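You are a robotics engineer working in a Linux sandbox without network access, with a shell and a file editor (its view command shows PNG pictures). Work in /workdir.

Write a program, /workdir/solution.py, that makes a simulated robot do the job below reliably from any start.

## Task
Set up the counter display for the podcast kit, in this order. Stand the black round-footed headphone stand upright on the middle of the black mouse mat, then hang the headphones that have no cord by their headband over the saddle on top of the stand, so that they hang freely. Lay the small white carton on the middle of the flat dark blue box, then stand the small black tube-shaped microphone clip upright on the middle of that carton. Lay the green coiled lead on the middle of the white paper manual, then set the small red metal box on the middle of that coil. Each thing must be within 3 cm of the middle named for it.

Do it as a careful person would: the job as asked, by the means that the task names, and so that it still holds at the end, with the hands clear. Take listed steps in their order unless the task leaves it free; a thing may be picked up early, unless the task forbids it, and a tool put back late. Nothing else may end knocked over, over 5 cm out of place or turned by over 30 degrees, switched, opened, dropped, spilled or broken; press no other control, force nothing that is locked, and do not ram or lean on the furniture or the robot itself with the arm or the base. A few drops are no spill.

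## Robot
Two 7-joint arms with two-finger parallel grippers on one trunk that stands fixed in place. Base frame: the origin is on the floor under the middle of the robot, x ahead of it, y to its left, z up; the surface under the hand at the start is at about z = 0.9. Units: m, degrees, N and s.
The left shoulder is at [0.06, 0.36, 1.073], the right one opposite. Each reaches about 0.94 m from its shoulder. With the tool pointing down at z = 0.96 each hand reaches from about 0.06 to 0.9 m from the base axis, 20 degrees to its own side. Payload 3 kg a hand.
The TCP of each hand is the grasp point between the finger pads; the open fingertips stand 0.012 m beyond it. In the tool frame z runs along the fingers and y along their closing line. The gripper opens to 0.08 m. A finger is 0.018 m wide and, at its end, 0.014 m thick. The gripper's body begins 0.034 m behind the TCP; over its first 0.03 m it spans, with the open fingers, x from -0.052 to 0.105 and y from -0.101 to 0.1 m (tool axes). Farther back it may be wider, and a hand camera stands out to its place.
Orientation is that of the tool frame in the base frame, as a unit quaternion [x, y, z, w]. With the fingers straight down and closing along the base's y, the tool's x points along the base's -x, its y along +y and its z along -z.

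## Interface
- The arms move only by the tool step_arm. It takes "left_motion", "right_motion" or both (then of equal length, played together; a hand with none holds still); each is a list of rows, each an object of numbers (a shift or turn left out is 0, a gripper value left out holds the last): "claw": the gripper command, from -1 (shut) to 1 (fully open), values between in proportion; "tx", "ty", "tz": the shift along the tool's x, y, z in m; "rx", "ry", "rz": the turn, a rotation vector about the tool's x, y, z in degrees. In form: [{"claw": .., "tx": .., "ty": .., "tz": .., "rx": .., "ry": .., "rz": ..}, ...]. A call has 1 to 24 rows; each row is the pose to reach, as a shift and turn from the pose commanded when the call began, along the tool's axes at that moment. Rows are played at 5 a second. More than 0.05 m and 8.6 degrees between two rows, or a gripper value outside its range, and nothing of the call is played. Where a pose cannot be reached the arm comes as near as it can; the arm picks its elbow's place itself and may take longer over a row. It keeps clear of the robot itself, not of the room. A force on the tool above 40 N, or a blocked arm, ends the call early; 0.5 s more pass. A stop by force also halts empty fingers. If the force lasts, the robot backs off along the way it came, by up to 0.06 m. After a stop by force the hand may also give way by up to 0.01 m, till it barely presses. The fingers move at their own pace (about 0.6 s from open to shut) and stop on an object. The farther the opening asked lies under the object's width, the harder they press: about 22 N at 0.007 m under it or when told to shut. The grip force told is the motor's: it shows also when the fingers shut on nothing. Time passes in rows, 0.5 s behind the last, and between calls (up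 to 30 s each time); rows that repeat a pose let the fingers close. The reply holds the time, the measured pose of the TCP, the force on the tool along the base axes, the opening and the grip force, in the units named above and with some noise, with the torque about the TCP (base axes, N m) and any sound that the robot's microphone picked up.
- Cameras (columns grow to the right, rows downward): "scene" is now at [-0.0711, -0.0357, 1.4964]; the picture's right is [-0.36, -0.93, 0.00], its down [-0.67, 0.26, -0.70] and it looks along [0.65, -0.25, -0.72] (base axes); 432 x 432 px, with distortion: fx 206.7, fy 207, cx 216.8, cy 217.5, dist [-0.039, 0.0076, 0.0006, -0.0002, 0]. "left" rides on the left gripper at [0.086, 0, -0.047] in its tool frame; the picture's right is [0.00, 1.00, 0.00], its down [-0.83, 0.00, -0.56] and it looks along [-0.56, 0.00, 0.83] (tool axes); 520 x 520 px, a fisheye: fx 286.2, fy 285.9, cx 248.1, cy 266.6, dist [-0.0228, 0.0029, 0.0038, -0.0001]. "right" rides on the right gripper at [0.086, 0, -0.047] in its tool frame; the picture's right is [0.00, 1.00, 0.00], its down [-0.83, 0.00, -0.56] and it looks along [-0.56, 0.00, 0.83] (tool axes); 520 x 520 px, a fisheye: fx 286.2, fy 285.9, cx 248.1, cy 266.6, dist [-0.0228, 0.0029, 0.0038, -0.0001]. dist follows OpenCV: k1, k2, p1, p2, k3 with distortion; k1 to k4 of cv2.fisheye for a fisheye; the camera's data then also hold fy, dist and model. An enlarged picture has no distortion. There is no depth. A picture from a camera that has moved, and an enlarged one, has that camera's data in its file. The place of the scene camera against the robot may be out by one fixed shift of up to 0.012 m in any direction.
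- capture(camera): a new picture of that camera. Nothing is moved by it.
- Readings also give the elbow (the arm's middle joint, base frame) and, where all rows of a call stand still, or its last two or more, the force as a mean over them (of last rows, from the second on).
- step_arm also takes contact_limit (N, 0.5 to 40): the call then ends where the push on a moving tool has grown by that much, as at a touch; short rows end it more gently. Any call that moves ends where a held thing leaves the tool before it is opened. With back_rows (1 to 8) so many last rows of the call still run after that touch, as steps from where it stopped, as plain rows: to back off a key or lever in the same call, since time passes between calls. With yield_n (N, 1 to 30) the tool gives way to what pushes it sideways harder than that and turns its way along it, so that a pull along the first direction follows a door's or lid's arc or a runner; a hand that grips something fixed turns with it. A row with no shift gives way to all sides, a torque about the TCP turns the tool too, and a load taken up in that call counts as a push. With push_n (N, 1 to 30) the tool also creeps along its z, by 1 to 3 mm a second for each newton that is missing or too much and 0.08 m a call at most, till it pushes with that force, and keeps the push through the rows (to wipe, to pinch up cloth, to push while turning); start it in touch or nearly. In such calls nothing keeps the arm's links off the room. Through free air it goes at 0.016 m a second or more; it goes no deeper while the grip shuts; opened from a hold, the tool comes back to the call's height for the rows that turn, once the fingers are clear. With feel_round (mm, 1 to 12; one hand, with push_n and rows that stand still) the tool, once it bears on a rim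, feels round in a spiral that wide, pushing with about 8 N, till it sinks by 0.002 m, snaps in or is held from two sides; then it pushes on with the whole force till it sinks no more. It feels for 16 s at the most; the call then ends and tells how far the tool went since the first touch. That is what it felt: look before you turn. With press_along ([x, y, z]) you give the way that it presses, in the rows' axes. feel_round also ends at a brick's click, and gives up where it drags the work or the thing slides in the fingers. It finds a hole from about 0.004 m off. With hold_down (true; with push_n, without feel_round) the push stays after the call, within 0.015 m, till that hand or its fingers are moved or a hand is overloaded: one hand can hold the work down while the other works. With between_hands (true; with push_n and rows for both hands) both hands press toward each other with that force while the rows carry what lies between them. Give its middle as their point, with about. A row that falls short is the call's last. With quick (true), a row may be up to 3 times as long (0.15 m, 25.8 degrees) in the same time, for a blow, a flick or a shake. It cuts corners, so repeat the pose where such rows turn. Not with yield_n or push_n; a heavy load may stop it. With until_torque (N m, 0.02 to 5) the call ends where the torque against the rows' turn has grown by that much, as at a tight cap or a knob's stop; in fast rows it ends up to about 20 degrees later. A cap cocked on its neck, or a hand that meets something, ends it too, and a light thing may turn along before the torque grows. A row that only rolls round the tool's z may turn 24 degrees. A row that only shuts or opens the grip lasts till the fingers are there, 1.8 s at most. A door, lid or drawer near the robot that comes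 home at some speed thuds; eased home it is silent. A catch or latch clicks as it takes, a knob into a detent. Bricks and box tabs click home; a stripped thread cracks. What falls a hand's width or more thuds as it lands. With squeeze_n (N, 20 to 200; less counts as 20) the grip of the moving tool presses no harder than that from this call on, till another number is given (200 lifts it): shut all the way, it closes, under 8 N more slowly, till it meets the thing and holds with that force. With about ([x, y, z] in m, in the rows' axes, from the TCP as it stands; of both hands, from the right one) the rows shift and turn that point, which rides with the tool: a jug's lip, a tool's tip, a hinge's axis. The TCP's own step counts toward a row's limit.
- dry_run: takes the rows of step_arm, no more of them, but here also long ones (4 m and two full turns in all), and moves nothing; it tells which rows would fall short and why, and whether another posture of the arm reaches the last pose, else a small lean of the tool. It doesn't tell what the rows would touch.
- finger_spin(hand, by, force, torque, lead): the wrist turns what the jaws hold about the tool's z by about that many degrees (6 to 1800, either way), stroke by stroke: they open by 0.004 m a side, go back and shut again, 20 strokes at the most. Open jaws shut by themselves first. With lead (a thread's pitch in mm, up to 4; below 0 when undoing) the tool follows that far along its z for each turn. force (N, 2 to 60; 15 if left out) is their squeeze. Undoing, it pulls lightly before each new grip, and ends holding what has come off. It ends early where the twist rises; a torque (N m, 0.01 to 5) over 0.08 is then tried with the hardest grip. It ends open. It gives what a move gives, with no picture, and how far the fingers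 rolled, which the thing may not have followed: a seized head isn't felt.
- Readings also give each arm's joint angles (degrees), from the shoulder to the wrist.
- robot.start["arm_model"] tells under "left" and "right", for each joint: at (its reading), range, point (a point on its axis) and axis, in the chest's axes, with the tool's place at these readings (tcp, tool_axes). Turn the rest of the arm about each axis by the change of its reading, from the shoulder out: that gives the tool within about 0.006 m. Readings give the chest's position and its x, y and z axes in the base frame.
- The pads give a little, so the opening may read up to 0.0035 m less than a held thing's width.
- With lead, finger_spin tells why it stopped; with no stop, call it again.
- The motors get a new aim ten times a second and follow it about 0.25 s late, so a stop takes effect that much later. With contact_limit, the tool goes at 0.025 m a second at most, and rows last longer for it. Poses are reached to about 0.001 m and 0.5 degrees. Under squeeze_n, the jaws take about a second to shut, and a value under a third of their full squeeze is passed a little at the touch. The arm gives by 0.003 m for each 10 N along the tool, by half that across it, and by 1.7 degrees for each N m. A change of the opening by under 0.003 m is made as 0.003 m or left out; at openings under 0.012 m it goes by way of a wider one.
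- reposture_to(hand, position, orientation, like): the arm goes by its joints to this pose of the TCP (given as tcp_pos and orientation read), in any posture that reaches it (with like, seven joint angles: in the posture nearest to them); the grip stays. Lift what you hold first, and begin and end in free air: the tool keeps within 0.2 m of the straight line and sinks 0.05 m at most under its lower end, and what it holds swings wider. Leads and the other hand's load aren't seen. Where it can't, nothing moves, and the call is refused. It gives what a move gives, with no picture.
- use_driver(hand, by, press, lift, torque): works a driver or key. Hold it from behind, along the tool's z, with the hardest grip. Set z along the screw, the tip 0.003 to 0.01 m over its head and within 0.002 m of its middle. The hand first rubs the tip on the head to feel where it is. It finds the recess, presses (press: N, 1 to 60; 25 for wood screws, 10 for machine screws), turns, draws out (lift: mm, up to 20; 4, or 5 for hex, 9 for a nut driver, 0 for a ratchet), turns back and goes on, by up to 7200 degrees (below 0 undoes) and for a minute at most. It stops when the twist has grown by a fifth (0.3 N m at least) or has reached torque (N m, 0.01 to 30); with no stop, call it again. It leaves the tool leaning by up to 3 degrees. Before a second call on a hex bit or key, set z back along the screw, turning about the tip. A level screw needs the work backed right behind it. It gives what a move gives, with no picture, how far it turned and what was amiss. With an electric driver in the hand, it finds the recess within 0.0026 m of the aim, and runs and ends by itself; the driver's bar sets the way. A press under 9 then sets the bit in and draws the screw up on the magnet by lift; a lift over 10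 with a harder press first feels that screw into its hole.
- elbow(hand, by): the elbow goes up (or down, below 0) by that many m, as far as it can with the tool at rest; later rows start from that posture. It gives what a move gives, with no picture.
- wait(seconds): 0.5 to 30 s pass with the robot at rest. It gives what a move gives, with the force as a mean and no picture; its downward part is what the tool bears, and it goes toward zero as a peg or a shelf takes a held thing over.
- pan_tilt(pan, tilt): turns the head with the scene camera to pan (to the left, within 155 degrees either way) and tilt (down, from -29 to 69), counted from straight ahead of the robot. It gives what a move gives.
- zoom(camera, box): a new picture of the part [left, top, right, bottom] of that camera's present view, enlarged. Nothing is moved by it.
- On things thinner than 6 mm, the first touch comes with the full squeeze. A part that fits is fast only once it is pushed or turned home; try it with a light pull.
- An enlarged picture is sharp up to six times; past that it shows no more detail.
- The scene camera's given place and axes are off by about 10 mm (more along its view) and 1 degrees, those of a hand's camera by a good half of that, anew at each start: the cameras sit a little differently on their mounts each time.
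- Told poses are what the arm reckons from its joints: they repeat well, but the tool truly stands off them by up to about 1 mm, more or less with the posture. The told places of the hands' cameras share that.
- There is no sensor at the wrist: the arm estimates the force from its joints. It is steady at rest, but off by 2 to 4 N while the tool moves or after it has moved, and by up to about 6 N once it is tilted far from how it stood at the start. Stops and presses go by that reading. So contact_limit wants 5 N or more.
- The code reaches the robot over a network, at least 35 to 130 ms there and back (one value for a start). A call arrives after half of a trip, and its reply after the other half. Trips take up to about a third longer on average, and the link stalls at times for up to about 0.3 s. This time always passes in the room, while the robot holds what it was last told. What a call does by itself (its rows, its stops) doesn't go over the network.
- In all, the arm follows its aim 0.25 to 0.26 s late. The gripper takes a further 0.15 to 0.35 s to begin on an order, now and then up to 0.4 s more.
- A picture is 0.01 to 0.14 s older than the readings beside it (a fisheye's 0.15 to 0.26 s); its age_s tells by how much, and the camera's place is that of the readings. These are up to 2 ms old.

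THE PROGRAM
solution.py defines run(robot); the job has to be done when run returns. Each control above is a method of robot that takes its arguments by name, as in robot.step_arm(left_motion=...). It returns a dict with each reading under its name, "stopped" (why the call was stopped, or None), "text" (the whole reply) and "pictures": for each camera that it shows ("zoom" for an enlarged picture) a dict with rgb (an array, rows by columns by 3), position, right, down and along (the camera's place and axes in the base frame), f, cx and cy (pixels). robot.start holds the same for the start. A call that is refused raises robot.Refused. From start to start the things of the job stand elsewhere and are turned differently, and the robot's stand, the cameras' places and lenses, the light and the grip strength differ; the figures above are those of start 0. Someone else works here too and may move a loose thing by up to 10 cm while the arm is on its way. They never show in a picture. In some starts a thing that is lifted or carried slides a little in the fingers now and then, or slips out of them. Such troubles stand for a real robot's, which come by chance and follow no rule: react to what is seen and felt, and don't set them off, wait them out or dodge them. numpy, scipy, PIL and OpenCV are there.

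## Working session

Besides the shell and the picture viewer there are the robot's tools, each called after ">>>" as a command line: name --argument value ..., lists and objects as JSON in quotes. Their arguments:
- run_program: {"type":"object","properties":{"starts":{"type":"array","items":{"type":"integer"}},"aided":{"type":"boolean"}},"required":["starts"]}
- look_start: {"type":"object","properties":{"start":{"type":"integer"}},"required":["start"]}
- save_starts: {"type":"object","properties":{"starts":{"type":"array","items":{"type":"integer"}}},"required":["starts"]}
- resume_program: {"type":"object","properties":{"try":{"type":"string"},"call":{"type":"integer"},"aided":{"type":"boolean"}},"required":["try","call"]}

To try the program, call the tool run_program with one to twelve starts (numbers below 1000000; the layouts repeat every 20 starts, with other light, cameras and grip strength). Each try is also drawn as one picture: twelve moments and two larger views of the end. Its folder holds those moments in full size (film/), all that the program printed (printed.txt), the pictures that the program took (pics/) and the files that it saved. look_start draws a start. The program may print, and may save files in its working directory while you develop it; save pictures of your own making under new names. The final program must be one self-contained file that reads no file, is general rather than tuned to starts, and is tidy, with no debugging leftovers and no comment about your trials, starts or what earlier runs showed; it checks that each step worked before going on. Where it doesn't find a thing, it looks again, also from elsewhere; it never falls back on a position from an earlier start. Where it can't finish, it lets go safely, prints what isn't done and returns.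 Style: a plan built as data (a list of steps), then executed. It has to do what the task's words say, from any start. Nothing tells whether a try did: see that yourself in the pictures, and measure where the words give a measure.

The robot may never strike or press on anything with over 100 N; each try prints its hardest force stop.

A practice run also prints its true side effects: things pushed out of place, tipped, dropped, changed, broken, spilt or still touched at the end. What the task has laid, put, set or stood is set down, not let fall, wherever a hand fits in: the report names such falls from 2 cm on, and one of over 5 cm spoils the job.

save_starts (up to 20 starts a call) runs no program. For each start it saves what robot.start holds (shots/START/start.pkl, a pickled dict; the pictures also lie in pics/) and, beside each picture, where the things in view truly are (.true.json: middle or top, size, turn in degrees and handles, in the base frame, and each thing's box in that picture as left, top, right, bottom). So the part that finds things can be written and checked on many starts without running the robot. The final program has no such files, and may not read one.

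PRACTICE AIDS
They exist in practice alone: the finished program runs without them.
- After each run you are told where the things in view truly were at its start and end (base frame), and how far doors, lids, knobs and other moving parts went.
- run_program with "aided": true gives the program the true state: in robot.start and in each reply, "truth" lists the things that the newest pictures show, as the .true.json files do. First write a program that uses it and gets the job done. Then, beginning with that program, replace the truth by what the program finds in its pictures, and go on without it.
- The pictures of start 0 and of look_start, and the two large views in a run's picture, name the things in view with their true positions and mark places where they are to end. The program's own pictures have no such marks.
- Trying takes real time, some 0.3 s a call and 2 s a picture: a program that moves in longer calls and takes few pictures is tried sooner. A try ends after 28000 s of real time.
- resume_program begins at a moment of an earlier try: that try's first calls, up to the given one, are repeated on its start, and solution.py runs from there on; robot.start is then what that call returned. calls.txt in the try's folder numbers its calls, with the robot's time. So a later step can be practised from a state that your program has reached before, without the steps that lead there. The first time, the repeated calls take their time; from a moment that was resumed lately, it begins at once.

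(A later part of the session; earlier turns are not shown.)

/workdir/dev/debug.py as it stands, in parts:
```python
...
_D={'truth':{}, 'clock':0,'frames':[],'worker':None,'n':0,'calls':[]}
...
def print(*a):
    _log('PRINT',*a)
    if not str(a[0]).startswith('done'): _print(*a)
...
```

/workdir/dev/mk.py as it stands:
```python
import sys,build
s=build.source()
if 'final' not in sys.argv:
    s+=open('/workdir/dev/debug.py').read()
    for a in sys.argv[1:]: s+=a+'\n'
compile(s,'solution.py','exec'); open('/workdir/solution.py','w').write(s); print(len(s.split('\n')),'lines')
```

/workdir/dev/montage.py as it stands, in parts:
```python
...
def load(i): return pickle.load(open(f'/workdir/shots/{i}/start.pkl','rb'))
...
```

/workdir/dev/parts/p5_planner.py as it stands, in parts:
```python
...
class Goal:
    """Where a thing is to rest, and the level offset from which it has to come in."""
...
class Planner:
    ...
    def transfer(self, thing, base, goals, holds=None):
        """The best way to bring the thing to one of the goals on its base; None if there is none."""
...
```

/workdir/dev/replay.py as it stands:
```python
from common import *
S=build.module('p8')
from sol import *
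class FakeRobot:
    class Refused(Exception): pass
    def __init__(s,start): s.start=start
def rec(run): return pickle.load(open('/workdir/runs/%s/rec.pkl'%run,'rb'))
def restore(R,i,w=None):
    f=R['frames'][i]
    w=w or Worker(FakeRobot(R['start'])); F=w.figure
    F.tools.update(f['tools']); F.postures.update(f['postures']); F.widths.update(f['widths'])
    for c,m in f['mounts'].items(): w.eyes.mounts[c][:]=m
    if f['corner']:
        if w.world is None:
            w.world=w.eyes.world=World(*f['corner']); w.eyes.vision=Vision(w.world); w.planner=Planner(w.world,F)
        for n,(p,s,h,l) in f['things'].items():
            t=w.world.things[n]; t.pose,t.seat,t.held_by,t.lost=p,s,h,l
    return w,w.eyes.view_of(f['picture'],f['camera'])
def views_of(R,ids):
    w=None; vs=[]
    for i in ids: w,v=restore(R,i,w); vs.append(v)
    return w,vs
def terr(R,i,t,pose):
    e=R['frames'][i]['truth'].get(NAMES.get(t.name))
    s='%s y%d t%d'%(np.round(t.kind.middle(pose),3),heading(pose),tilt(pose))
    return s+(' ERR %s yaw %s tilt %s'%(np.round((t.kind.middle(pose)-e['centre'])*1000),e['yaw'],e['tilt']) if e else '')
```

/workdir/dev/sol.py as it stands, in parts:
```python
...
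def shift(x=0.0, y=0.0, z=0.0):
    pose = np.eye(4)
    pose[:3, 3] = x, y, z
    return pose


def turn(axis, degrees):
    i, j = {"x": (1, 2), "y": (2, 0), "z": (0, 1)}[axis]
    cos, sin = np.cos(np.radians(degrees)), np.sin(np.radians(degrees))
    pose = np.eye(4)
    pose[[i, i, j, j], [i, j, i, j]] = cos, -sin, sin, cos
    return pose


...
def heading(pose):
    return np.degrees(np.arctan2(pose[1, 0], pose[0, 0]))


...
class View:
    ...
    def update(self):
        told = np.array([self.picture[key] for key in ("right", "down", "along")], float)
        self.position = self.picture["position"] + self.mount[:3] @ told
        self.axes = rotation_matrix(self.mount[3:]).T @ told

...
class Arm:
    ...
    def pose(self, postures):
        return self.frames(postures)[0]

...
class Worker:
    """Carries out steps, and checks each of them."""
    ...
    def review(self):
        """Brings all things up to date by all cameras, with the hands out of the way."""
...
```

```bash
cd /workdir; cat dev/debug.py; cat dev/parts/p5_planner.py
```

```text
# ---------------- development logging ----------------
import pickle, time
_NAMES={'blue box':'adapter box','red box':'direct box','coil':'coiled lead','manual':'manual','carton':'microphone carton','headphones':'spare headphones','mat':'mouse mat','stand':'headphone stand','clip':'microphone clip'}
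_D={'truth':{}, 'clock':0,'frames':[],'worker':None,'n':0,'calls':[]}
_print=print
def _log(*a):
    with open('log.txt','a') as f: _print('[%5.1f #%d]'%(_D['clock'],_D['n']),*a,file=f)
def print(*a):
    _log('PRINT',*a)
    if not str(a[0]).startswith('done'): _print(*a)
def _err(t,pose=None):
    pose=t.pose if pose is None else pose
    e=_D['truth'].get(_NAMES.get(t.name))
    if pose is None: return 'none'
    s='at %s y%d t%d'%(np.round(t.kind.middle(pose),3),heading(pose),tilt(pose))
    if e is None: return s
    d=(t.kind.middle(pose)-np.array(e['centre']))*1000
    a=(heading(pose)-e['yaw']+t.kind.symmetry/2)%t.kind.symmetry-t.kind.symmetry/2
    return s+' ERR %d %d %d a%d (tilt %s)'%(*np.round(d),round(a),e.get('tilt'))
def _wrap(cls,name,after=None,before=None):
    f=getattr(cls,name)
    def g(self,*a,**k):
        t=time.process_time(); b=before(self,*a,**k) if before else None
        r=f(self,*a,**k)
        if after: after(self,r,b,time.process_time()-t,*a,**k)
        return r
    setattr(cls,name,g)
def _state():
    w=_D['worker']; F=w.figure; W=w.eyes.world
    return dict(tools=dict(F.tools),postures=dict(F.postures),widths=dict(F.widths),mounts={k:v.copy() for k,v in w.eyes.mounts.items()},
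        corner=(W.front,W.right) if W else None,things={n:(t.pose,t.seat,t.held_by,t.lost) for n,t in W.things.items()} if W else {},truth=dict(_D['truth']),clock=_D['clock'],n=_D['n'])
def _call(self,r,b,dt,control,**k):
    _D['clock']=r.get('clock',_D['clock']); _D['n']+=1
    if control=='capture':
        if 'truth' in r: _D['truth']={t['name']:t for t in r['truth']}
        c=k['camera']; _D['frames'].append(dict(_state(),camera=c,picture=r['pictures'][c])); _log('capture',c,'frame',len(_D['frames'])-1)
        return
    h=k.get('hand') or ('left' if 'left_motion' in k else 'right')
    _D['calls'].append((control,k,{a:v for a,v in r.items() if a not in('pictures','truth')}))
    ex=''
    if control=='reposture_to': ex=' dq %.0f'%np.abs(np.array(k['like'])-r[h+'_joint angles']).max()
    if control=='step_arm': ex=' rows %d%s'%(len(k[h+'_motion']),' guard' if 'contact_limit' in k else '')
    snd=[l for l in r['text'].split('\n') if 'sound' in l.lower() or 'thud' in l.lower()]
    _log(control,h[0]+ex,np.round(r[h+'_tcp_pos'],3),'w',r[h+'_width'],'g',r[h+'_grip_force'],'F',r[h+'_ft_force'],r['stopped'] or '',*snd)
_wrap(Body,'call',_call)
def _follow(self,r,b,dt,t,views,demanded):
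    q=self.vision.quality(t,t.pose,views,0.003); d=gap(b,t.pose)
    if len(views)==1 or t.lost or q[0]<0.85 or d[0]>0.004:
        _log('  follow',t.name,'LOST' if t.lost else '','q %.2f n %d'%q,'moved %.0f mm %.0f'%(d[0]*1000,d[1]),_err(t))
_wrap(Eyes,'follow',_follow,lambda self,t,*a,**k:t.pose)
_wrap(Eyes,'locate',lambda self,r,b,dt,t,views:_log('  LOCATE',t.name,'LOST' if t.lost else '','q %.2f v %d'%(r,len(views)),_err(t),'%.1fs'%dt))
_wrap(Eyes,'follow_held',lambda self,r,b,dt,t,views:_log('  held',t.name,'q %.2f n %d'%self.vision.quality(t,t.pose,views),'moved %.0f mm %.0f'%(gap(b,t.pose)[0]*1000,gap(b,t.pose)[1]),_err(t)),lambda self,t,*a,**k:t.pose)
_wrap(Eyes,'seek',lambda self,r,b,dt,t,views,reach:_log('  seek',t.name,reach,'q %.2f n %d'%(r.quality,r.tested),_err(t,r.pose) if r.pose is not None else '','%.1fs'%dt))
def _all(self,r,b,dt,views,jaws):
    _log('corner',self.world.front,self.world.right,'%.1fs'%dt,{k:np.r_[v[:3]*1000,np.degrees(v[3:])].round(1).tolist() for k,v in self.mounts.items()})
    for t in self.world.things.values(): _log('  ',t.name,'LOST' if t.lost else 'q %.2f n %d '%self.vision.quality(t,t.pose,views)+_err(t))
_wrap(Eyes,'find_all',_all)
_wrap(Worker,'choose',lambda self,r,b,dt,steps:_log('CHOOSE',r[0].name,'->',r[1].name if r[1] else 'counter',r[2].hold.hand,'cost %.1f/%.1f lean %d h %d'%(r[2].hold.cost,r[2].cost,180-tilt(r[2].hold.tool),100*(r[2].route[-4][2,3]-r[2].hold.tool[2,3])+.5 if r[2].route else -1),'%.1fs'%dt))
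_wrap(Worker,'review',lambda self,r,b,dt:(_log('REVIEWED',' '.join('%.0f'%(1000*self.offset(s)) for s in PLAN),'%.1fs'%dt),_dump()))
_wrap(Worker,'survey',before=lambda self:_D.update(worker=self))
_wrap(Worker,'lower',lambda self,r,b,dt,t,pose,*a:_log('  lowered',r,'dz %.1f'%((t.pose[2,3]-pose[2,3])*1000)))
def _dump():
    pickle.dump(dict(frames=_D['frames'],calls=_D['calls'],start=_D['start']),open('rec.pkl','wb'))
_run=run
def run(robot):
    _D['start']=dict(robot.start)
    if 'truth' in robot.start: _D['truth']={t['name']:t for t in robot.start['truth']}
    try: _run(robot)
    finally: _dump()
_DROP={}
_carry=Worker.carry
def _carry2(self,thing,route,**k):
    if thing.name in _DROP and len(route)>2:
        share=_DROP.pop(thing.name); hand=thing.held_by
        tools=sampled(route); n=min(int(share*len(tools)),len(tools)-1)
        _carry(self,thing,[route[0]]+list(tools[:n+1]))
        with self.holding(thing):
            _log('PRACTICE DROP',thing.name)
            self.body.set_jaws(hand,min(self.figure.widths[hand]+0.02,0.08)); self.body.follow(hand,[raised(self.figure.tools[hand],0.02)]); self.body.set_jaws(hand,0)
    return _carry(self,thing,route,**k)
Worker.carry=_carry2
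_RESUME=None; _ONLY=None
_run2=run
class _Proxy:
    def __init__(s,r,start): s._r=r; s.start=start
    def __getattr__(s,n): return getattr(s._r,n)
def run(robot):
    if _RESUME:
        R=pickle.load(open('/workdir/runs/%s/rec.pkl'%_RESUME[0],'rb')); f=R['frames'][_RESUME[1]]
        robot=_Proxy(robot,{**R['start'],**robot.start})
        def survey(w):
            _D['worker']=w; w.figure.read(w.body.call('wait',seconds=0.5))
            for c,m in f['mounts'].items(): w.eyes.mounts[c][:]=m
            w.world=w.eyes.world=World(*f['corner']); w.eyes.vision=Vision(w.world); w.planner=Planner(w.world,w.figure)
            for n,(p,s,h,l) in f['things'].items():
                t=w.world.things[n]; t.pose,t.seat,t.held_by,t.lost=p,s,h,l; t.fell=l
            w.review()
        Worker.survey=survey
    if _ONLY:
        PLAN[:]=[s for s in PLAN if s.thing in _ONLY]
    _run2(robot)
_DRAG=[]
_choose=Worker.choose
def _choose2(self,steps):
    if steps[0].thing in _DRAG:
        _DRAG.remove(steps[0].thing); t=self.world.things[steps[0].thing]
        s=self.planner.slide(t)
        if s:
            _log('PRACTICE DRAG',t.name,s.hold.hand,np.round((s.goal.pose-t.pose)[:3,3],3),'lean %d'%(180-tilt(s.hold.tool)))
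            return t,None,s
    return _choose(self,steps)
Worker.choose=_choose2
# ------------------------------------------------------------------------------------------------
# Planning
# ------------------------------------------------------------------------------------------------

HOVER = 0.055  # from the grip back to where the hand takes its close look
ABOVE = 0.07  # from there up to where the arm arrives and leaves
CLEAR = 0.022  # the height from which a thing is lowered onto its place
FAR = 0.05  # gaps wider than this are all alike
RECLINE = 18  # degrees by which a thing that rolls over is carried leaning toward the wall
EASY = 3.0  # a transfer that costs more is weighed against one in two stages
PARKS = {
    "left": [shift(0.38, y, 1.42) @ turn("z", -40) @ POINTING_DOWN for y in (0.32, 0.25, 0.18)],
    "right": [shift(0.38, -0.5, 1.42) @ turn("z", 40) @ POINTING_DOWN],
}


@dataclass(frozen=True)
class Step:
    """One thing onto the middle of another.

    height: of the thing's underside over its base's; turns: the turns against the base in which
    it may rest; entry: the level offset, in the base's axes, from which it has to come in;
    crosswise: the cost of resting across the base.
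    """
    words: str
    thing: str
    base: str
    height: float
    turns: tuple = tuple(range(0, 360, 30))
    entry: tuple = (0, 0, 0)
    crosswise: float = 0.0


@dataclass
class Goal:
    """Where a thing is to rest, and the level offset from which it has to come in."""
    pose: np.ndarray
    entry: np.ndarray = field(default_factory=lambda: np.zeros(3))
    cost: float = 0.0


@dataclass
class Hold:
    """A hand on a thing: the grip, the tool's pose and the arm's posture."""
    hand: str
    grip: Grip
    tool: np.ndarray
    posture: np.ndarray
    cost: float = 0.0


@dataclass
class Transfer:
    hold: Hold
    goal: Goal
    route: list
    cost: float


def crowding(gaps, comfortable=0.04):
    """A cost for narrow gaps; infinite for a touch."""
    return np.where(gaps < 0.003, np.inf, 4 * ramp(gaps, comfortable, 0) ** 2 + 2 * ramp(gaps, 0.009, 0.003))


def way_to(tools):
    """For tool poses at a grip: that pose, the one of the close look, and the one above it."""
    hovering = backed(tools, HOVER)
    return np.stack([tools, hovering, raised(hovering, ABOVE)], -3)


def sampled(route, step=0.03, turn_step=15):
    """Poses along a route at short intervals, without its first one."""
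    poses = []
    for start, end in zip(route, route[1:]):
        distance, angle = gap(start, end)
        count = int(np.ceil(max(distance / step, angle / turn_step, 1e-6)))
        poses += [between(start, end, (i + 1) / count) for i in range(count)]
    return np.array(poses)


def reclined(kind, poses, degrees):
    """Upright poses of a thing, leant about its axle to the side that is away from the counter's edge."""
    axle = shift(0, 0, kind.axle)
    return np.array([pose @ axle @ turn("x", -degrees * np.clip(4 * pose[0, 1], -1, 1)) @ inverse(axle)
                     for pose in poses])


class Surroundings:
    """All that one arm has to keep clear of."""

    def __init__(self, world, other_arm, ignored=()):
        self.other_arm = other_arm
        self.obstacles = [(solid, world.corner, trust) for solid, trust in ROOM] + [(TRUNK, np.eye(4), 1)]
        self.obstacles += [(thing.kind.solid, thing.pose, 1 if thing.kind.height > FLAT else 3)
                           for thing in world.others(None) if thing not in ignored]

    def ball_gaps(self, centres):
        """The gap from each ball of an arm to the nearest obstacle."""
        radii = np.broadcast_to(ALL_RADII[:centres.shape[-2]], centres.shape[:-1]).ravel()
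        points, gaps = centres.reshape(-1, 3), np.full(radii.shape, FAR)
        for solid, pose, trust in self.obstacles:
            distances = solid.distance(carry(inverse(pose), points), 0.06 + FAR)
            gaps = np.minimum(gaps, (distances - radii) * trust)
        near = length(points - self.other_arm.mean(0)) < 0.55
        between_arms = cdist(points[near], self.other_arm) - ALL_RADII
        gaps[near] = np.minimum(gaps[near], 0.6 * (between_arms.min(1) - radii[near]))
        return gaps.reshape(centres.shape[:-1])

    def arm_cost(self, arm, postures):
        """The crowding of an arm, without its hand, along sequences of postures."""
        gaps = self.ball_gaps(arm.balls(postures)[..., :len(ARM_RADII), :]).min(-2)
        costs = crowding(gaps, FAR)
        return 0.7 * costs.max(-1) + 0.15 * costs.sum(-1)

    def gaps(self, solid, poses):
        """The gap from a solid at each of these poses to the nearest obstacle."""
        flat = poses.reshape(-1, 4, 4)
        result, centres = np.full(len(flat), FAR), carry(flat, solid.centre[None])[:, 0]
        for obstacle, pose, trust in self.obstacles:
            back = inverse(pose)
            near = obstacle.distance(carry(back, centres), 0) < solid.radius + FAR / trust
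            if near.any():
                gaps = solid.gaps_to(obstacle, back @ flat[near], FAR / trust)
                result[near] = np.minimum(result[near], gaps * trust)
        return result.reshape(poses.shape[:-2])


class Planner:
    """Chooses hands, grips, postures and routes, by the world as it is known."""

    def __init__(self, world, figure):
        self.world, self.figure = world, figure
        self.random = np.random.default_rng(0)
        self.parks = dict(figure.postures)
        for hand in HANDS:
            park = self.posture_at(hand, PARKS[hand])
            self.parks[hand] = figure.postures[hand] if park is None else park

    def surroundings(self, hand, *ignored):
        other = OTHER[hand]
        return Surroundings(self.world, self.figure.arms[other].balls(self.parks[other]), ignored)

    def posture_at(self, hand, targets):
        """The best posture at one of the targets, the earlier ones preferred; None if there is none."""
        arm, targets = self.figure.arms[hand], np.array(targets)
        postures = arm.postures_for(targets)
        gaps = self.surroundings(hand).ball_gaps(arm.balls(postures))
        costs = (arm.strain(postures, targets[:, None]) + crowding(gaps, FAR).sum(-1) * 0.4
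                 + 0.2 * np.arange(len(targets))[:, None])
        return postures.reshape(-1, 7)[costs.argmin()] if np.isfinite(costs.min()) else None

    def transit(self, hand, end):
        """Postures by which the empty arm goes to the posture `end`; None if there is no way."""
        arm, start = self.figure.arms[hand], self.figure.postures[hand]
        other = OTHER[hand]
        around = Surroundings(self.world, self.figure.arms[other].balls(self.figure.postures[other]))
        allowed = np.minimum(around.ball_gaps(arm.balls(np.array([start, end]))).min(0) - 0.004, 0.012)
        best, best_cost = None, np.inf
        for shares, count in (((), 1), ((0.5,), 40), ((0.1, 0.9), 60), ((0.25, 0.75), 150)):
            if best_cost < 1.5 + 0.5 * len(shares):
                break
            stops = [np.tile(start, (count, 1))]
            stops += [self.detours(arm, start + (end - start) * share, count) for share in shares]
            stops = np.stack(stops + [np.tile(end, (count, 1))], 1)
            legs = np.diff(stops, axis=1)
            along = np.linspace(0, 1, 24 // legs.shape[1] + 2)[:, None]
            postures = (stops[:, :-1, None] + legs[:, :, None] * along).reshape(count, -1, 7)
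            gaps = around.ball_gaps(arm.balls(postures))
            ends = np.minimum(gaps[:, 0], gaps[:, -1])
            squeeze = ramp(gaps.min(1), FAR, 0) ** 2 - ramp(ends, FAR, 0) ** 2
            costs = (6 * squeeze.max(-1) + 0.5 * len(shares)
                     + 0.5 * (length(legs[..., :6]).sum(-1) - length((end - start)[:6])))
            costs[(gaps < allowed).any((1, 2))] = np.inf
            if costs.min() < best_cost:
                best, best_cost = list(stops[costs.argmin(), 1:]), costs.min()
        return best

    def detours(self, arm, posture, count):
        """Postures near this one, with the hand higher, drawn in and the elbow swung at random."""
        tool = arm.pose(posture)
        inward = unit((arm.points[0] - tool[:3, 3]) * [1, 1, 0])
        offsets = (self.random.uniform(-0.03, 0.18, (count, 1)) * inward
                   + self.random.normal(0, 0.03, (count, 3)))
< truncated lines 298-336 >
...se}, later[1:]
        with self.imagining(stacked):
            for other in (self.world.things[step.thing] for step in later):
                if length((other.pose - thing.pose)[:2, 3]) < 0.28:
                    cost += self.grips(other, enough=1)[2].min(initial=6)
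        return cost

    def grips(self, thing, enough=40, pressing=False):
        """Grips on the thing where it lies, the tool's ways to them, and their costs."""
        options = []
        for grip in thing.kind.grips:
            lean = 180 - tilt(thing.pose @ grip.tool)
            if lean < 53 and pressing == (grip.opening == 0):
                options.append((grip.cost + (lean / 40) ** 2, grip))
        around, grips, ways, costs = self.surroundings("left", thing), [], [], []
        for cost, grip in sorted(options, key=lambda option: option[0]):
            if len(costs) >= enough and cost > sorted(costs)[enough - 1] + (enough > 1):
                break
            if fits(grip, thing.kind):
                way = way_to(thing.pose @ grip.tool)
                cost += crowding(around.gaps(hand_solid(grip.opening), way).min(), 0.03)
                if np.isfinite(cost):
                    grips.append(grip), ways.append(way), costs.append(cost)
        return grips, np.array(ways), np.array(costs)

    def holds(self, thing, pressing=False):
        """The ways to take the thing where it lies, or to press on it, the best first."""
        grips, ways, costs = self.grips(thing, pressing=pressing)
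        result = []
        for hand in HANDS if grips else ():
            arm = self.figure.arms[hand]
            postures = [arm.postures_for(ways[:, 0])]
            for i in (1, 2):
                postures.append(arm.toward(postures[-1], ways[:, i, None], 4))
            postures = np.stack(postures, 2)
            totals = costs[:, None] + arm.strain(postures, ways[:, None]).max(-1)
            reached = np.isfinite(totals)
            totals[reached] += self.surroundings(hand, thing).arm_cost(arm, postures[reached])
            result += [Hold(hand, grips[i], ways[i, 0], postures[i, j, 0], totals[i, j])
                       for i, j in np.argwhere(np.isfinite(totals))
                       if totals[i, j] < totals[i].min() + 1.5]
        return sorted(result, key=lambda hold: hold.cost)

    def transfer(self, thing, base, goals, holds=None):
        """The best way to bring the thing to one of the goals on its base; None if there is none."""
        holds = self.holds(thing) if holds is None else holds
        best = None
        for cost, hold, goal in self.pairings(thing, base, holds, goals)[:10]:
            route, extra = self.route(thing, hold, goal, best.cost - cost - 0.3 if best else 12)
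            if route:
                best = Transfer(hold, goal, route, cost + extra)
        return best

    def staging(self, step, then=None):
        """The best transfer to a free spot from which the step can be done, now or with things
        standing as they will `then`. Its cost is that of all stages."""
        thing, base = self.world.things[step.thing], self.world.things[step.base]
        kind, holds, goals = thing.kind, self.holds(thing), []
        seats = [turn("z", heading(thing.pose) + yaw) @ rest for rest in kind.rests
                 for yaw in kind.yaws(rest, 90)[:2 if rest is UPRIGHT else 4]
                 if rest is kind.steady or min(tilt(rest), tilt(thing.pose)) > 45]
        for spot in self.spots(thing, base, holds, then or {}) if holds else ():
            for pose in shift(*spot) @ seats:
                spins = range(0, 360, max(kind.symmetry, 30 if tilt(pose) < 45 else 180))
                alike = [Goal(pose @ turn("z", spin)) for spin in spins]
                if self.pairings(thing, None, holds, alike):
                    with self.imagining({**(then or {}), thing: pose}):
                        second = self.transfer(thing, base, self.goals(step)) or self.righting(thing)
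                    goals += [replace(goal, cost=second.cost) for goal in alike if second]
            if len({goal.cost for goal in goals if goal.cost < 1.5}) >= 2:
                break
        return self.transfer(thing, None, goals, holds) if goals else None

    def righting(self, thing):
        """The best transfer that stands a fallen thing upright where it lies; None if there is none."""
        if tilt(thing.pose) < 45 or thing.kind.axle:
            return None
        spot = shift(*thing.middle()[:2], COUNTER_TOP)
        return self.transfer(thing, None, [Goal(spot @ turn("z", yaw), cost=2 * EASY)
                                           for yaw in range(0, 360, 30)])

    def spots(self, thing, base, holds, then, count=5):
        """Free spots on the counter that lie well between the thing and its base."""
        xs, ys = (np.arange(low, high, 0.025) for low, high in self.world.bounds(0.11))
        spots = np.stack(np.meshgrid(xs, ys, [COUNTER_TOP]), -1).reshape(-1, 3)
        costs = length(spots - thing.pose[:3, 3]) + length(spots - base.pose[:3, 3]) / 2
        needed = length(carry(thing.kind.steady, thing.kind.solid.corners)[:, :2]).max()
        for other in self.world.others(thing):
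            for pose in (other.pose, then.get(other, other.pose)):
                room = cdist(spots[:, :2], carry(pose, other.kind.solid.skin)[:, :2]).min(1)
                room[other.kind.solid.distance(carry(inverse(pose), spots)) < 0.02] = 0
                costs += np.where(room < needed + 0.015, np.inf,
                                  ramp(room, needed + 0.04 + 0.8 * other.kind.height, needed))
        shoulders = {hand: arm.points[0, :2] for hand, arm in self.figure.arms.items()}
        stretch = {hand: 3 * ramp(length(spots[:, :2] - shoulder), 0.68, 0.85)
                   + ramp(length(spots[:, :2] - shoulder), 0.4, 0.25) for hand, shoulder in shoulders.items()}
        nearer = min(HANDS, key=lambda hand: length(base.pose[:2, 3] - shoulders[hand]))
        costs += stretch[holds[0].hand] + stretch[nearer]
        for _ in range(count):
            if np.isfinite(costs.min()):
                spot = spots[costs.argmin()]
                costs[length(spots - spot) < 0.08] = np.inf
                yield spot

    def early_move(self, steps):
        """A later step's thing that the steps before it would hem in, and a transfer that frees it."""
        then = {}
        for i, step in enumerate(steps):
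            thing = self.world.things[step.thing]
            with self.imagining(then):
                holds = self.holds(thing) if i else []
                goal = self.goals(step, steps[i + 1:])[0]
            cost_then = holds[0].cost if holds else np.inf
            if i and cost_then > EASY:
                holds = self.holds(thing)
                transfer = self.staging(step, then) if holds and holds[0].cost < cost_then - 2 else None
                if transfer:
                    return thing, transfer
            then[thing] = goal.pose
        return None

    def removal(self, thing, base):
        """The best transfer that takes a thing, lying as it does, to a free spot elsewhere."""
        holds = self.holds(thing)
        goals = [Goal(shift(*spot) @ turn("z", yaw) @ thing.kind.grounded(thing.pose), cost=rank)
                 for rank, spot in enumerate(self.spots(thing, base, holds, {}) if holds else ())
                 for yaw in range(0, 360, 45) if length(spot[:2] - thing.middle()[:2]) > 0.05]
        return self.transfer(thing, None, goals, holds)

    def slide(self, thing):
        """The best way to drag a thing, by its top, to where it can be taken; None if there is none."""
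        around, holds, goals = self.surroundings("left", thing), self.holds(thing, pressing=True), []
        for distance, yaw in itertools.product((0.03, 0.06, 0.09), range(0, 360, 30)) if holds else ():
            path = sampled([thing.pose] * 2 + [moved(thing.pose, distance * turn("z", yaw)[:3, 0])], 0.01)
            gaps = around.gaps(thing.kind.solid, raised(path, 0.001))
            if gaps.min() > min(gaps[0] - 0.001, 0.005) and path[-1, 0, 3] > self.world.front + 0.1:
                with self.imagining({thing: path[-1]}):
                    holds_there = self.holds(thing)
                goals += [Goal(path[-1], cost=hold.cost + 15 * distance) for hold in holds_there[:1]]
        return next((Transfer(hold, goal, [], cost)
                     for cost, hold, goal in self.pairings(thing, None, holds, goals)), None)

    def pairings(self, thing, base, holds, goals):
        """Pairs of holds and goals that an arm can join, each with its cost first, the best first."""
        by_hand = [[hold for hold in holds if hold.hand == hand] for hand in HANDS]
        return sorted((option for holds in by_hand if holds and goals
                       for option in self.arm_pairings(thing, base, holds, goals)),
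                      key=lambda option: option[0])

    def arm_pairings(self, thing, base, holds, goals):
        hand = holds[0].hand
        arm, around = self.figure.arms[hand], self.surroundings(hand, thing, base)
        starts = np.array([hold.tool for hold in holds])[:, None]
        places = np.array([goal.pose for goal in goals]) @ (inverse(thing.pose) @ starts)
        wrists = places[..., :3, 3] - 0.207 * places[..., :3, 2]
        stretch = length(wrists - arm.points[0])
        costs = (np.array([hold.cost for hold in holds])[:, None] + [goal.cost for goal in goals]
                 + 0.8 * gap(starts, places)[1] / 180)
        guesses = np.where((stretch < 0.81) & (places[..., 2, 2] < 0.1),
                           costs + 1.5 * ramp(stretch, 0.74, 0.81), np.inf)
        order = np.argsort(guesses, axis=None)[:min(np.isfinite(guesses).sum(), 500)]
        which, where = np.unravel_index(order, costs.shape)
        if not len(order):
            return []
        starts, places, costs = starts[which, 0], places[which, where], costs[which, where]
        postures = np.array([holds[i].posture for i in which])
        for share in np.linspace(0, 1, 9)[1:]:
            postures = arm.toward(postures, between(starts, places, share), 1 if share < 1 else 3, 1e-3)
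        ways = way_to(places)
        postures = arm.toward(np.repeat(postures[:, None], 3, 1), ways, 3)
        costs = costs + arm.strain(postures, ways).max(-1)
        reached = np.flatnonzero(np.isfinite(costs))
        costs[reached] += around.arm_cost(arm, postures[reached])
        result = []
        for k in np.argsort(costs)[:min(np.isfinite(costs).sum(), 120)]:
            if len(result) >= 10 and costs[k] > sorted(option[0] for option in result)[9]:
                break
            hold = holds[which[k]]
            solid = hand_solid(hold.grip.opening)
            cost = costs[k] + crowding(around.gaps(solid, ways[k]).min(), 0.03)
            meets_base = base and solid.gaps_to(
                base.kind.solid, inverse(base.pose) @ raised(ways[k], 0.008), 0.01).min() < 0
            if np.isfinite(cost) and not meets_base:
                result.append((cost, hold, goals[where[k]]))
        return result

    def hazard(self, thing, path):
        """A cost for carrying a thing needlessly near the counter's edge or over other things."""
        cost = 20 * max(min(self.world.front + 0.15, path[0, 0], path[-1, 0]) - path[:, 0].min(), 0)
        for other in self.world.others(thing):
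            below = carry(inverse(other.pose), path) * [1, 1, 0]
            over = other.kind.solid.distance(below, 0) < 0.025
            if not over[-1]:
                cost += 4 * length(np.diff(path[:, :2], axis=0)) @ over[1:]
        return cost

    def route(self, thing, hold, goal, bound):
        """The lowest clear route of the tool from the hold to the goal's entry, and its cost,
        if there is one that costs less than the bound."""
        arm, around = self.figure.arms[hold.hand], self.surroundings(hold.hand, thing)
        in_hand = inverse(hold.tool) @ thing.pose
        over = raised(goal.pose, CLEAR) @ inverse(in_hand)
        entry = moved(over, goal.entry)
        way = (entry - hold.tool)[:3, 3] * [1, 1, 0]
        sideways = unit(np.cross(way, [0, 0, 1]))
        rolls = thing.kind.axle and max(tilt(thing.pose), tilt(goal.pose)) < 10
        options = sorted((7 * height + 4 * abs(side) + extra, height, side, share, recline)
                         for height in (0.03, 0.05, 0.075, 0.1, 0.13, 0.17, 0.21, 0.27)
                         for side in (0, -0.07, 0.07, -0.14, 0.14, -0.21, 0.21)
                         for share in ((0.5, 0.25) if side == 0 else (0.5,))
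                         for recline, extra in (((RECLINE, 0), (0, 1.5)) if rolls else ((0, 0),)))

        def narrowness(tools):
            cost = crowding(around.gaps(thing.kind.solid, tools @ in_hand).min(), 0.03)
            if np.isfinite(cost):
                cost += 0.5 * crowding(around.gaps(hand_solid(hold.grip.width), tools).min())
            return cost

        best, least = None, narrowness(entry[None])
        for cost, height, side, share, recline in options:
            if cost + least > bound - (0.2 if best else 0):
                break
            lifted = raised(hold.tool, height)
            end = raised(entry, max(lifted[2, 3] - entry[2, 3], 0))
            middle = moved(between(lifted, end, share), side * sideways)
            middle[2, 3] = lifted[2, 3] if share == 0.5 else end[2, 3]
            start, stops = [], [lifted, middle, end, entry]
            if recline:
                upright = np.array([raised(hold.tool, 0.005), lifted, middle]) @ in_hand
                *start, stops[0], stops[1] = reclined(thing.kind, upright, recline) @ inverse(in_hand)
            tools = sampled(stops[:1] + stops)
            cost += self.hazard(thing, thing.kind.middle(tools @ in_hand))
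            if cost + narrowness(tools[2::4]) > bound:
                continue
            cost += narrowness(tools)
            if cost < bound:
                postures = [hold.posture]
                for tool in tools:
                    postures.append(arm.toward(postures[-1], tool, 2))
                postures = np.array(postures[1:])
                cost += 0.5 * (arm.strain(postures, tools).max() + around.arm_cost(arm, postures))
            if cost < bound:
                best, bound = start + stops, cost
        return best, bound


def fits(grip, kind):
    """Whether the open hand comes down to this grip without touching the thing."""
    if grip.fits is None:
        tools = np.array([backed(grip.tool, distance) for distance in (0, 0.012, 0.025)])
        grip.fits = hand_solid(grip.opening).gaps_to(kind.solid, tools, 0.01).min() > 0.0025
    return grip.fits


def shun(grip, kind):
    """Makes a grip that has failed, and those much like it, dearer."""
    for other in kind.grips:
        distance, angle = gap(other.tool, grip.tool)
        if distance < 0.003 and angle < 20:
            other.cost += 0.7
```

```bash
cd /workdir; cat runs/029_start79/printed.txt | tail -40; tail -30 runs/029_start79/calls.txt; cat start0/pics/000_scene.true.json 2>/dev/null | head -80; ls start0/pics shots | head -40
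```

```text
94 157.7 s capture
95 158.9 s step_arm
96 161.8 s step_arm
97 163.3 s step_arm
98 165.5 s step_arm
99 167.5 s reposture_to
100 167.7 s capture
101 167.8 s capture
102 168.0 s capture
103 171.9 s reposture_to
104 172.0 s capture
105 174.3 s step_arm
106 174.4 s capture
107 175.5 s step_arm
108 177.9 s step_arm
109 178.1 s capture
110 180.1 s step_arm
111 185.5 s step_arm
112 185.7 s capture
113 186.8 s step_arm
114 189.4 s step_arm
115 190.9 s step_arm
116 193.2 s step_arm
117 195.2 s reposture_to
118 195.3 s capture
119 195.5 s capture
120 195.7 s capture
121 204.0 s reposture_to
122 204.1 s capture
123 210.3 s reposture_to
shots:
0
1
10
11
12
13
14
15
16
17
18
19
2
20
21
22
23
24
25
26
27
28
29
3
30
31
32
33
34
35
36
37
38
39
4
5
6
7
8
```

```bash
cd /workdir/dev; cat > t_lean.py <<'E'
import pickle,glob,numpy as np,re
rows=[]
for d in sorted(glob.glob('/workdir/runs/0*_start*/rec.pkl')):
    n=int(d.split('/')[3][:3])
    if n<20: continue
    try: R=pickle.load(open(d,'rb'))
    except Exception as e: continue
    T={}
    for f in R['frames']:
        T.update(f['truth'])
    if 'direct box' not in T or 'coiled lead' not in T: continue
    b,c=T['direct box'],T['coiled lead']
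    f=R['frames'][-1]
    cp=f['things']['coil'][0]; bp=f['things']['red box'][0]
    if cp is None or bp is None: continue
    rel=np.linalg.inv(cp)@bp
    dd=np.array(b['centre'])-c['centre']
    if np.linalg.norm(dd[:2])>0.03: continue
    dl=cp[:3,:3].T@dd
    cy=np.degrees(np.arctan2(cp[1,0],cp[0,0]))
    print(d.split('/')[3], 'relyaw %4.0f'%((b['yaw']-cy)%180), 'off %5.1f %5.1f %5.1f'%tuple(dl*1000),'tilt',b.get('tilt'),'coil tilt',c.get('tilt'), len(R['frames']))
print(b); print(c)
E
python t_lean.py; cat show.py
```

```text
020_start13 relyaw  156 off  -0.4   2.9  26.9 tilt 2 coil tilt 2 87
020_start15 relyaw  155 off  -0.5   4.3  26.9 tilt 14 coil tilt 0 92
020_start32 relyaw  155 off   2.0   0.7  22.9 tilt 9 coil tilt 2 132
021_start27 relyaw  155 off   2.4   2.5  23.1 tilt 7 coil tilt 0 106
021_start30 relyaw   18 off  -1.8   0.2  27.1 tilt 14 coil tilt 2 131
021_start35 relyaw  156 off   0.6   4.4  27.0 tilt 14 coil tilt 0 84
022_start40 relyaw  156 off  -1.0   1.0  27.1 tilt 13 coil tilt 3 59
022_start41 relyaw   25 off  -1.6  -0.3  28.0 tilt 1 coil tilt 2 56
022_start42 relyaw  157 off  -1.7  -1.7  26.9 tilt 2 coil tilt 2 54
022_start43 relyaw  155 off  -1.4  -0.3  28.0 tilt 2 coil tilt 1 60
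022_start44 relyaw  152 off   2.8   4.1  23.0 tilt 8 coil tilt 1 54
022_start45 relyaw   24 off   0.3  -2.0  26.0 tilt 12 coil tilt 2 60
022_start46 relyaw   24 off  -0.7  -4.1  27.2 tilt 16 coil tilt 2 49
022_start47 relyaw  155 off  -2.6   0.3  27.0 tilt 1 coil tilt 0 48
022_start48 relyaw  154 off  -0.4  -0.2  27.0 tilt 2 coil tilt 2 56
022_start49 relyaw  156 off   0.9   4.2  27.0 tilt 13 coil tilt 2 65
023_start32 relyaw  155 off   0.4   4.5  27.0 tilt 15 coil tilt 0 31
023_start43 relyaw  155 off  -1.8   2.6  28.0 tilt 15 coil tilt 0 32
024_start32 relyaw   25 off  -1.2  -4.4  27.0 tilt 12 coil tilt 2 72
024_start50 relyaw   24 off   0.4   0.7  27.2 tilt 15 coil tilt 2 64
024_start51 relyaw   25 off  -0.8  -0.7  27.0 tilt 10 coil tilt 2 58
024_start52 relyaw  155 off   0.7   5.6  27.0 tilt 15 coil tilt 2 67
024_start53 relyaw  155 off   0.6   0.1  23.0 tilt 5 coil tilt 2 48
024_start54 relyaw  155 off   0.4   1.7  27.0 tilt 13 coil tilt 2 70
024_start55 relyaw  156 off   0.6   4.4  27.0 tilt 14 coil tilt 0 48
024_start56 relyaw  155 off  -1.0   4.1  27.0 tilt 15 coil tilt 0 54
024_start57 relyaw   25 off  -1.7  -1.2  27.0 tilt 1 coil tilt 3 60
024_start58 relyaw  155 off  -1.4  -2.2  26.9 tilt 13 coil tilt 2 55
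024_start59 relyaw  155 off  -0.1   1.9  28.0 tilt 13 coil tilt 2 53
026_start60 relyaw  157 off  -0.7   2.4  27.1 tilt 14 coil tilt 3 48
026_start61 relyaw   24 off  -1.3   0.5  27.0 tilt 1 coil tilt 2 53
026_start62 relyaw  156 off   0.6   3.1  27.1 tilt 15 coil tilt 2 80
026_start63 relyaw  157 off  -0.7   2.7  27.0 tilt 16 coil tilt 2 58
026_start64 relyaw   25 off   0.7  -3.1  27.0 tilt 13 coil tilt 1 65
026_start65 relyaw  155 off  -1.0   3.3  27.0 tilt 14 coil tilt 2 54
026_start66 relyaw   21 off  -0.0  -3.9  27.2 tilt 16 coil tilt 2 49
026_start67 relyaw  154 off   0.9   2.3  23.1 tilt 7 coil tilt 0 51
026_start68 relyaw  156 off   0.8   4.1  26.9 tilt 13 coil tilt 2 55
026_start69 relyaw  156 off   1.7   2.8  26.0 tilt 13 coil tilt 2 48
027_start62 relyaw  156 off  -1.3   0.8  27.0 tilt 15 coil tilt 2 51
028_start62 relyaw  157 off  -1.3   0.8  27.0 tilt 15 coil tilt 2 41
029_start70 relyaw   25 off  -0.8   1.9  27.0 tilt 4 coil tilt 2 58
029_start71 relyaw   25 off  -1.1  -2.7  26.9 tilt 12 coil tilt 2 48
029_start72 relyaw  155 off   0.2   3.9  27.0 tilt 14 coil tilt 2 60
029_start73 relyaw  156 off  -1.3   2.7  26.9 tilt 13 coil tilt 2 48
029_start74 relyaw  154 off  -0.3  -0.2  27.0 tilt 12 coil tilt 2 55
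029_start75 relyaw  156 off  -0.1   5.0  27.0 tilt 15 coil tilt 0 48
029_start76 relyaw  155 off  -2.4   2.4  26.9 tilt 15 coil tilt 0 49
029_start77 relyaw   24 off  -1.1  -3.4  26.9 tilt 8 coil tilt 3 48
029_start78 relyaw  156 off  -0.7   2.0  27.0 tilt 14 coil tilt 2 53
029_start79 relyaw  156 off  -1.0  -1.0  28.0 tilt 2 coil tilt 2 49
{'name': 'direct box', 'centre': [0.454, -0.858, 0.954], 'size': [0.08, 0.052, 0.024], 'yaw': -7.0, 'tilt': 2, 'foot_top_z': [0.94, 0.967]}
{'name': 'coiled lead', 'centre': [0.454, -0.856, 0.926], 'size': [0.125, 0.139, 0.03], 'yaw': 19.0, 'tilt': 2, 'foot_top_z': [0.908, 0.945]}
from replay import *
import sys
ims=[]
for a in sys.argv[1:]:
    run,ids=a.split(':'); R=rec(run)
    for i in map(int,ids.split(',')):
        w,v=restore(R,i); im=overlay(S,w.eyes.vision,v,scale=1 if len(sys.argv)>9 else 1)
        im=cv2.resize(im,(520,520)); cv2.putText(im,'%s %d'%(run,i),(5,20),0,0.6,(255,255,0),1); ims.append(im)
save(grid(ims,min(3,len(ims))),'a')
```

```bash
cd /workdir/dev; grep -n "capture\|CHOOSE" ../runs/029_start78/log.txt | tail -26; cat > t_pic.py <<'E'
import pickle,sys,cv2,numpy as np
ims=[]
for a in sys.argv[1:]:
    run,ids=a.split(':'); R=pickle.load(open('/workdir/runs/%s/rec.pkl'%run,'rb'))
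    for i in map(int,ids.split(',')):
        im=R['frames'][i]['picture']['rgb'][...,::-1].copy(); im=cv2.resize(im,(640,640),interpolation=cv2.INTER_CUBIC); cv2.putText(im,'%s %d'%(run,i),(5,20),0,0.6,(255,255,0),1); ims.append(im)
while len(ims)%2: ims.append(ims[0]*0)
cv2.imwrite('/workdir/view/a.png',np.vstack([np.hstack(ims[i:i+2]) for i in range(0,len(ims),2)]))
E
cat x_coil.py | head -60
```

```text
116:[130.0 #73] capture right frame 30
117:[130.0 #74] capture scene frame 31
119:[130.0 #74] CHOOSE clip -> carton right cost 0.0/0.7 lean 0 h 3 1.0s
121:[135.0 #76] capture right frame 32
124:[136.5 #78] capture right frame 33
128:[140.1 #81] capture right frame 34
133:[149.5 #85] capture right frame 35
142:[160.3 #91] capture left frame 36
143:[160.3 #92] capture right frame 37
144:[160.3 #93] capture scene frame 38
146:[160.3 #93] CHOOSE coil -> manual right cost 1.0/1.4 lean 0 h 5 0.4s
148:[164.1 #95] capture right frame 39
151:[165.7 #97] capture right frame 40
155:[169.3 #100] capture right frame 41
159:[175.7 #103] capture right frame 42
168:[186.6 #109] capture left frame 43
169:[186.6 #110] capture right frame 44
170:[186.6 #111] capture scene frame 45
172:[186.6 #111] CHOOSE red box -> coil right cost 0.0/1.3 lean 0 h 3 0.4s
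174:[189.9 #113] capture right frame 46
177:[191.4 #115] capture right frame 47
181:[195.0 #118] capture right frame 48
185:[200.8 #121] capture right frame 49
194:[210.3 #127] capture left frame 50
195:[210.3 #128] capture right frame 51
196:[210.3 #129] capture scene frame 52
def _exec(w,plan):
    t=w.world.things['coil']; radii=np.array([0.054,0.0625]); tests=[]
    def side(d,op,out=0,z=0.022):
        sp=turn('z',d)[:2,0]; n=unit(sp/radii)
        return ('side %d %.3f'%(d,op),pinches((*(sp*radii+out*n),z),(*n,0),0.019,op))
    tests=[('plugs',pinches((0,0.019,0.021),(1,0,0),0.038,0.046)),('plugs dark',pinches((0,-0.018,0.021),(1,0,0),0.042,0.048)),
           side(25,.03,.001),side(155,.03,.001),side(-28,.03,.001),side(-152,.03,.001),side(45,.03,.001),side(60,.034),side(-90,.034),side(-55,.034),side(0,.036,-.004)]
    for name,gs in tests:
        gs=[g for g in gs if tilt(t.pose@g.tool)>175]
        for g in gs: g.fits=True
        t.kind.grips=gs; hs=w.planner.holds(t)
        if not hs: print(name,'no hold'); continue
        h=hs[0]
        try:
            w.approach(t,h); w.body.set_jaws(h.hand,0); tool=w.figure.tools[h.hand]
            wd=w.figure.widths[h.hand]; w.body.follow(h.hand,[raised(tool,0.03)]); w.eyes.look(h.hand); e=_D['truth'].get('coiled lead')
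            w.body.follow(h.hand,[tool]); w.body.set_jaws(h.hand,h.grip.opening); w.body.follow(h.hand,way_to(tool)[1:])
            print(name,'width',wd,'z %.3f'%tool[2,3],'lifted',e and (e['centre'][2],e['tilt']))
        except Trouble as tr: print(name,tr); t.lost=False
Worker.execute=_exec
```

```bash
cd /workdir/dev; python t_pic.py 029_start78:40,41,42,49
```

```text
(no output)
```

View /workdir/view/a.png

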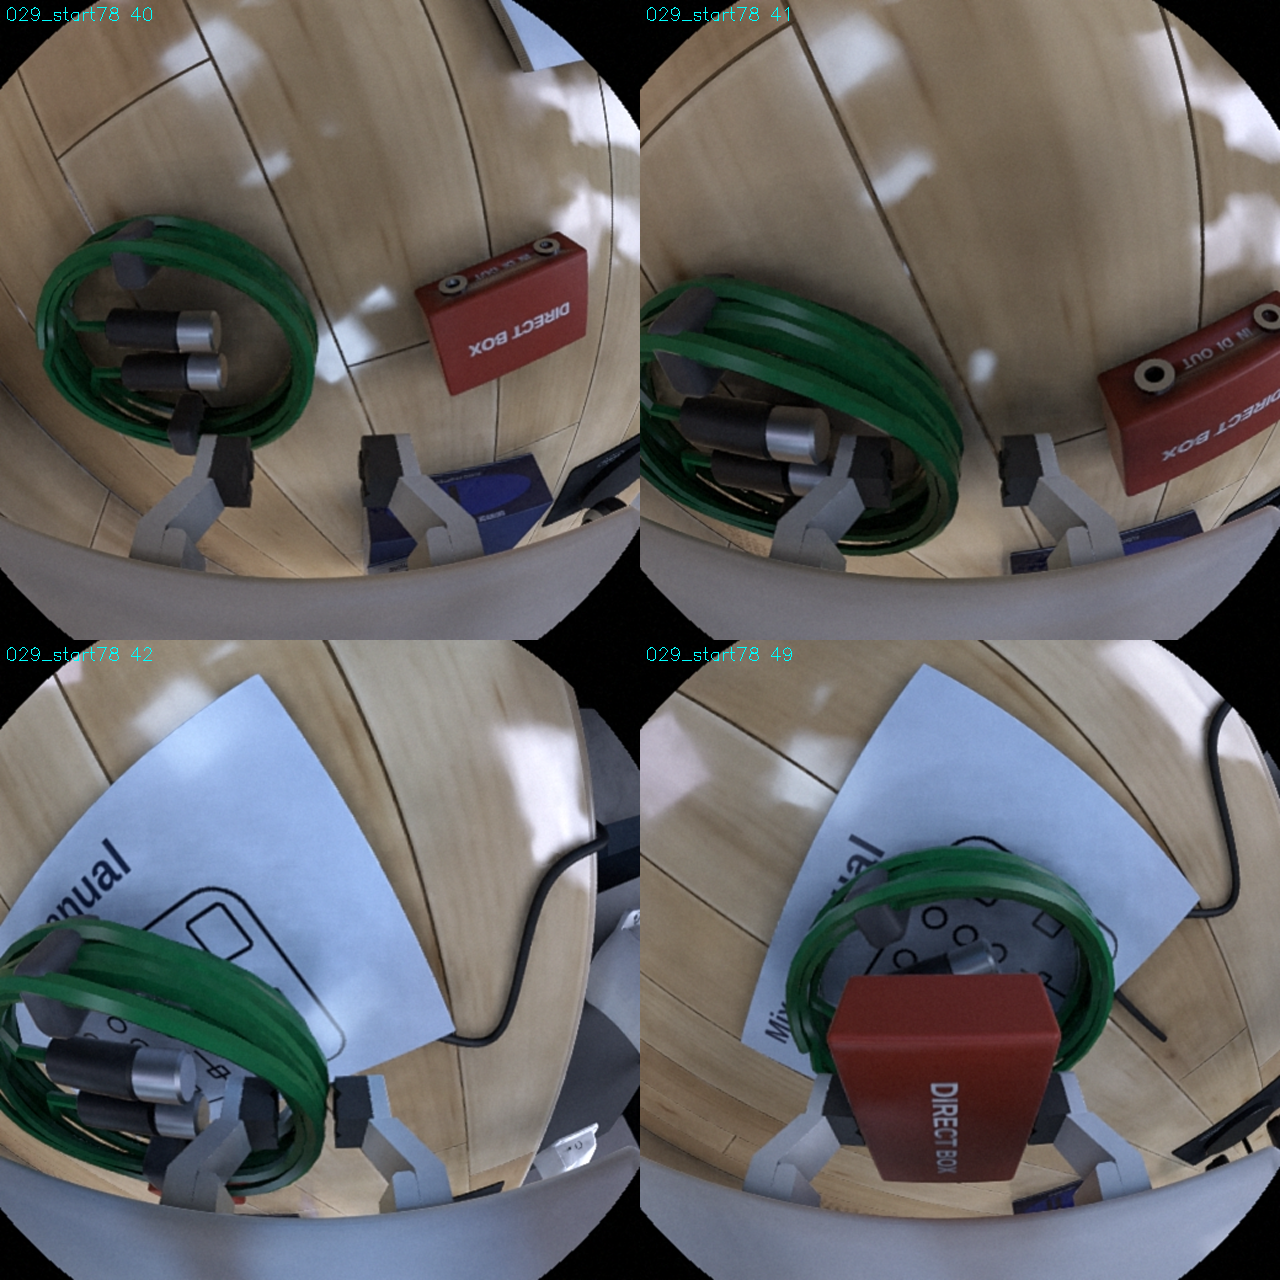

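```bash
cd /workdir/dev; cat > x_lean.py <<'E'
def _exec(w,plan):
    t=w.world.things['red box']; c=w.world.things['coil']
    for yaw,dx,dy,h in _TESTS:
        goals=[Goal(c.pose@shift(dx,dy,h)@turn('z',yaw+k)) for k in (0,180)]
        tr=w.planner.transfer(t,c,goals)
        if tr is None: print('test',yaw,dx,dy,'no transfer'); continue
        try: w.transfer(t,c,tr)
        except Trouble as e: print('trouble',e)
        w.review()
        b,k=_D['truth'].get('direct box'),_D['truth'].get('coiled lead')
        d=c.pose[:3,:3].T@(np.array(b['centre'])-k['centre'])*1000
        print('test',yaw,dx,dy,'cost %.1f'%tr.cost,'-> yaw %.0f'%((b['yaw']-heading(c.pose))%180),'off',d.round(1),'tilt',b['tilt'],'coil',k['tilt'],b['foot_top_z'])
Worker.execute=_exec
E
python mk.py "_RESUME=('029_start78',45)" "_TESTS=[(90,0,0,.0255),(90,0,-.006,.0255),(75,0,-.004,.0255),(105,0,-.004,.0255),(60,0,-.004,.0255),(90,.005,0,.0255),(33,0,0,.029),(0,0,0,.029),(25,0,.012,.029),(25,0,-.012,.029),(90,0,.02,.027),(90,0,-.02,.027)]" "$(cat x_lean.py)"; sed -n 108,114p ../runs/029_start78/calls.txt; sed -n '/def goals/,/return cost$/p' parts/p5_planner.py
```

```text
2292 lines
108 186.6 s reposture_to
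109 186.7 s capture
110 186.9 s capture
111 187.0 s capture
112 189.9 s reposture_to
113 190.0 s capture
114 191.4 s step_arm
    def goals(self, step, later=()):
        """The poses in which the step may end, the best first, with an eye to the later steps."""
        thing, base = self.world.things[step.thing], self.world.things[step.base]
        around, entry = self.surroundings("left", thing, base), base.pose[:3, :3] @ step.entry
        goals = []
        for yaw in step.turns:
            pose = base.pose @ shift(0, 0, step.height) @ turn("z", yaw)
            poses = np.array([raised(pose, 0.006), moved(raised(pose, CLEAR), entry)])
            cost = (min(crowding(around.gaps(thing.kind.solid, poses).min(), 0.025), 20)
                    + step.crosswise * np.sin(np.radians(yaw)) ** 2
                    + 12 * (length(entry) - unit(thing.pose[:3, 3] - pose[:3, 3]) @ entry)
                    + 20 * max(-entry[0], 0))
            with self.imagining({thing: pose}):
                goals.append(Goal(pose, entry, cost + self.hindrance(thing, later)))
        return sorted(goals, key=lambda goal: goal.cost)

    def hindrance(self, thing, later):
        """How much the thing, where it stands, is in the way of the later steps."""
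        cost, stacked = 0.0, {}
        if later and later[0].base == thing.name:
            goal = self.goals(later[0])[0]
            cost, stacked, later = goal.cost, {self.world.things[later[0].thing]: goal.pose}, later[1:]
        with self.imagining(stacked):
            for other in (self.world.things[step.thing] for step in later):
                if length((other.pose - thing.pose)[:2, 3]) < 0.28:
                    cost += self.grips(other, enough=1)[2].min(initial=6)
        return cost
```

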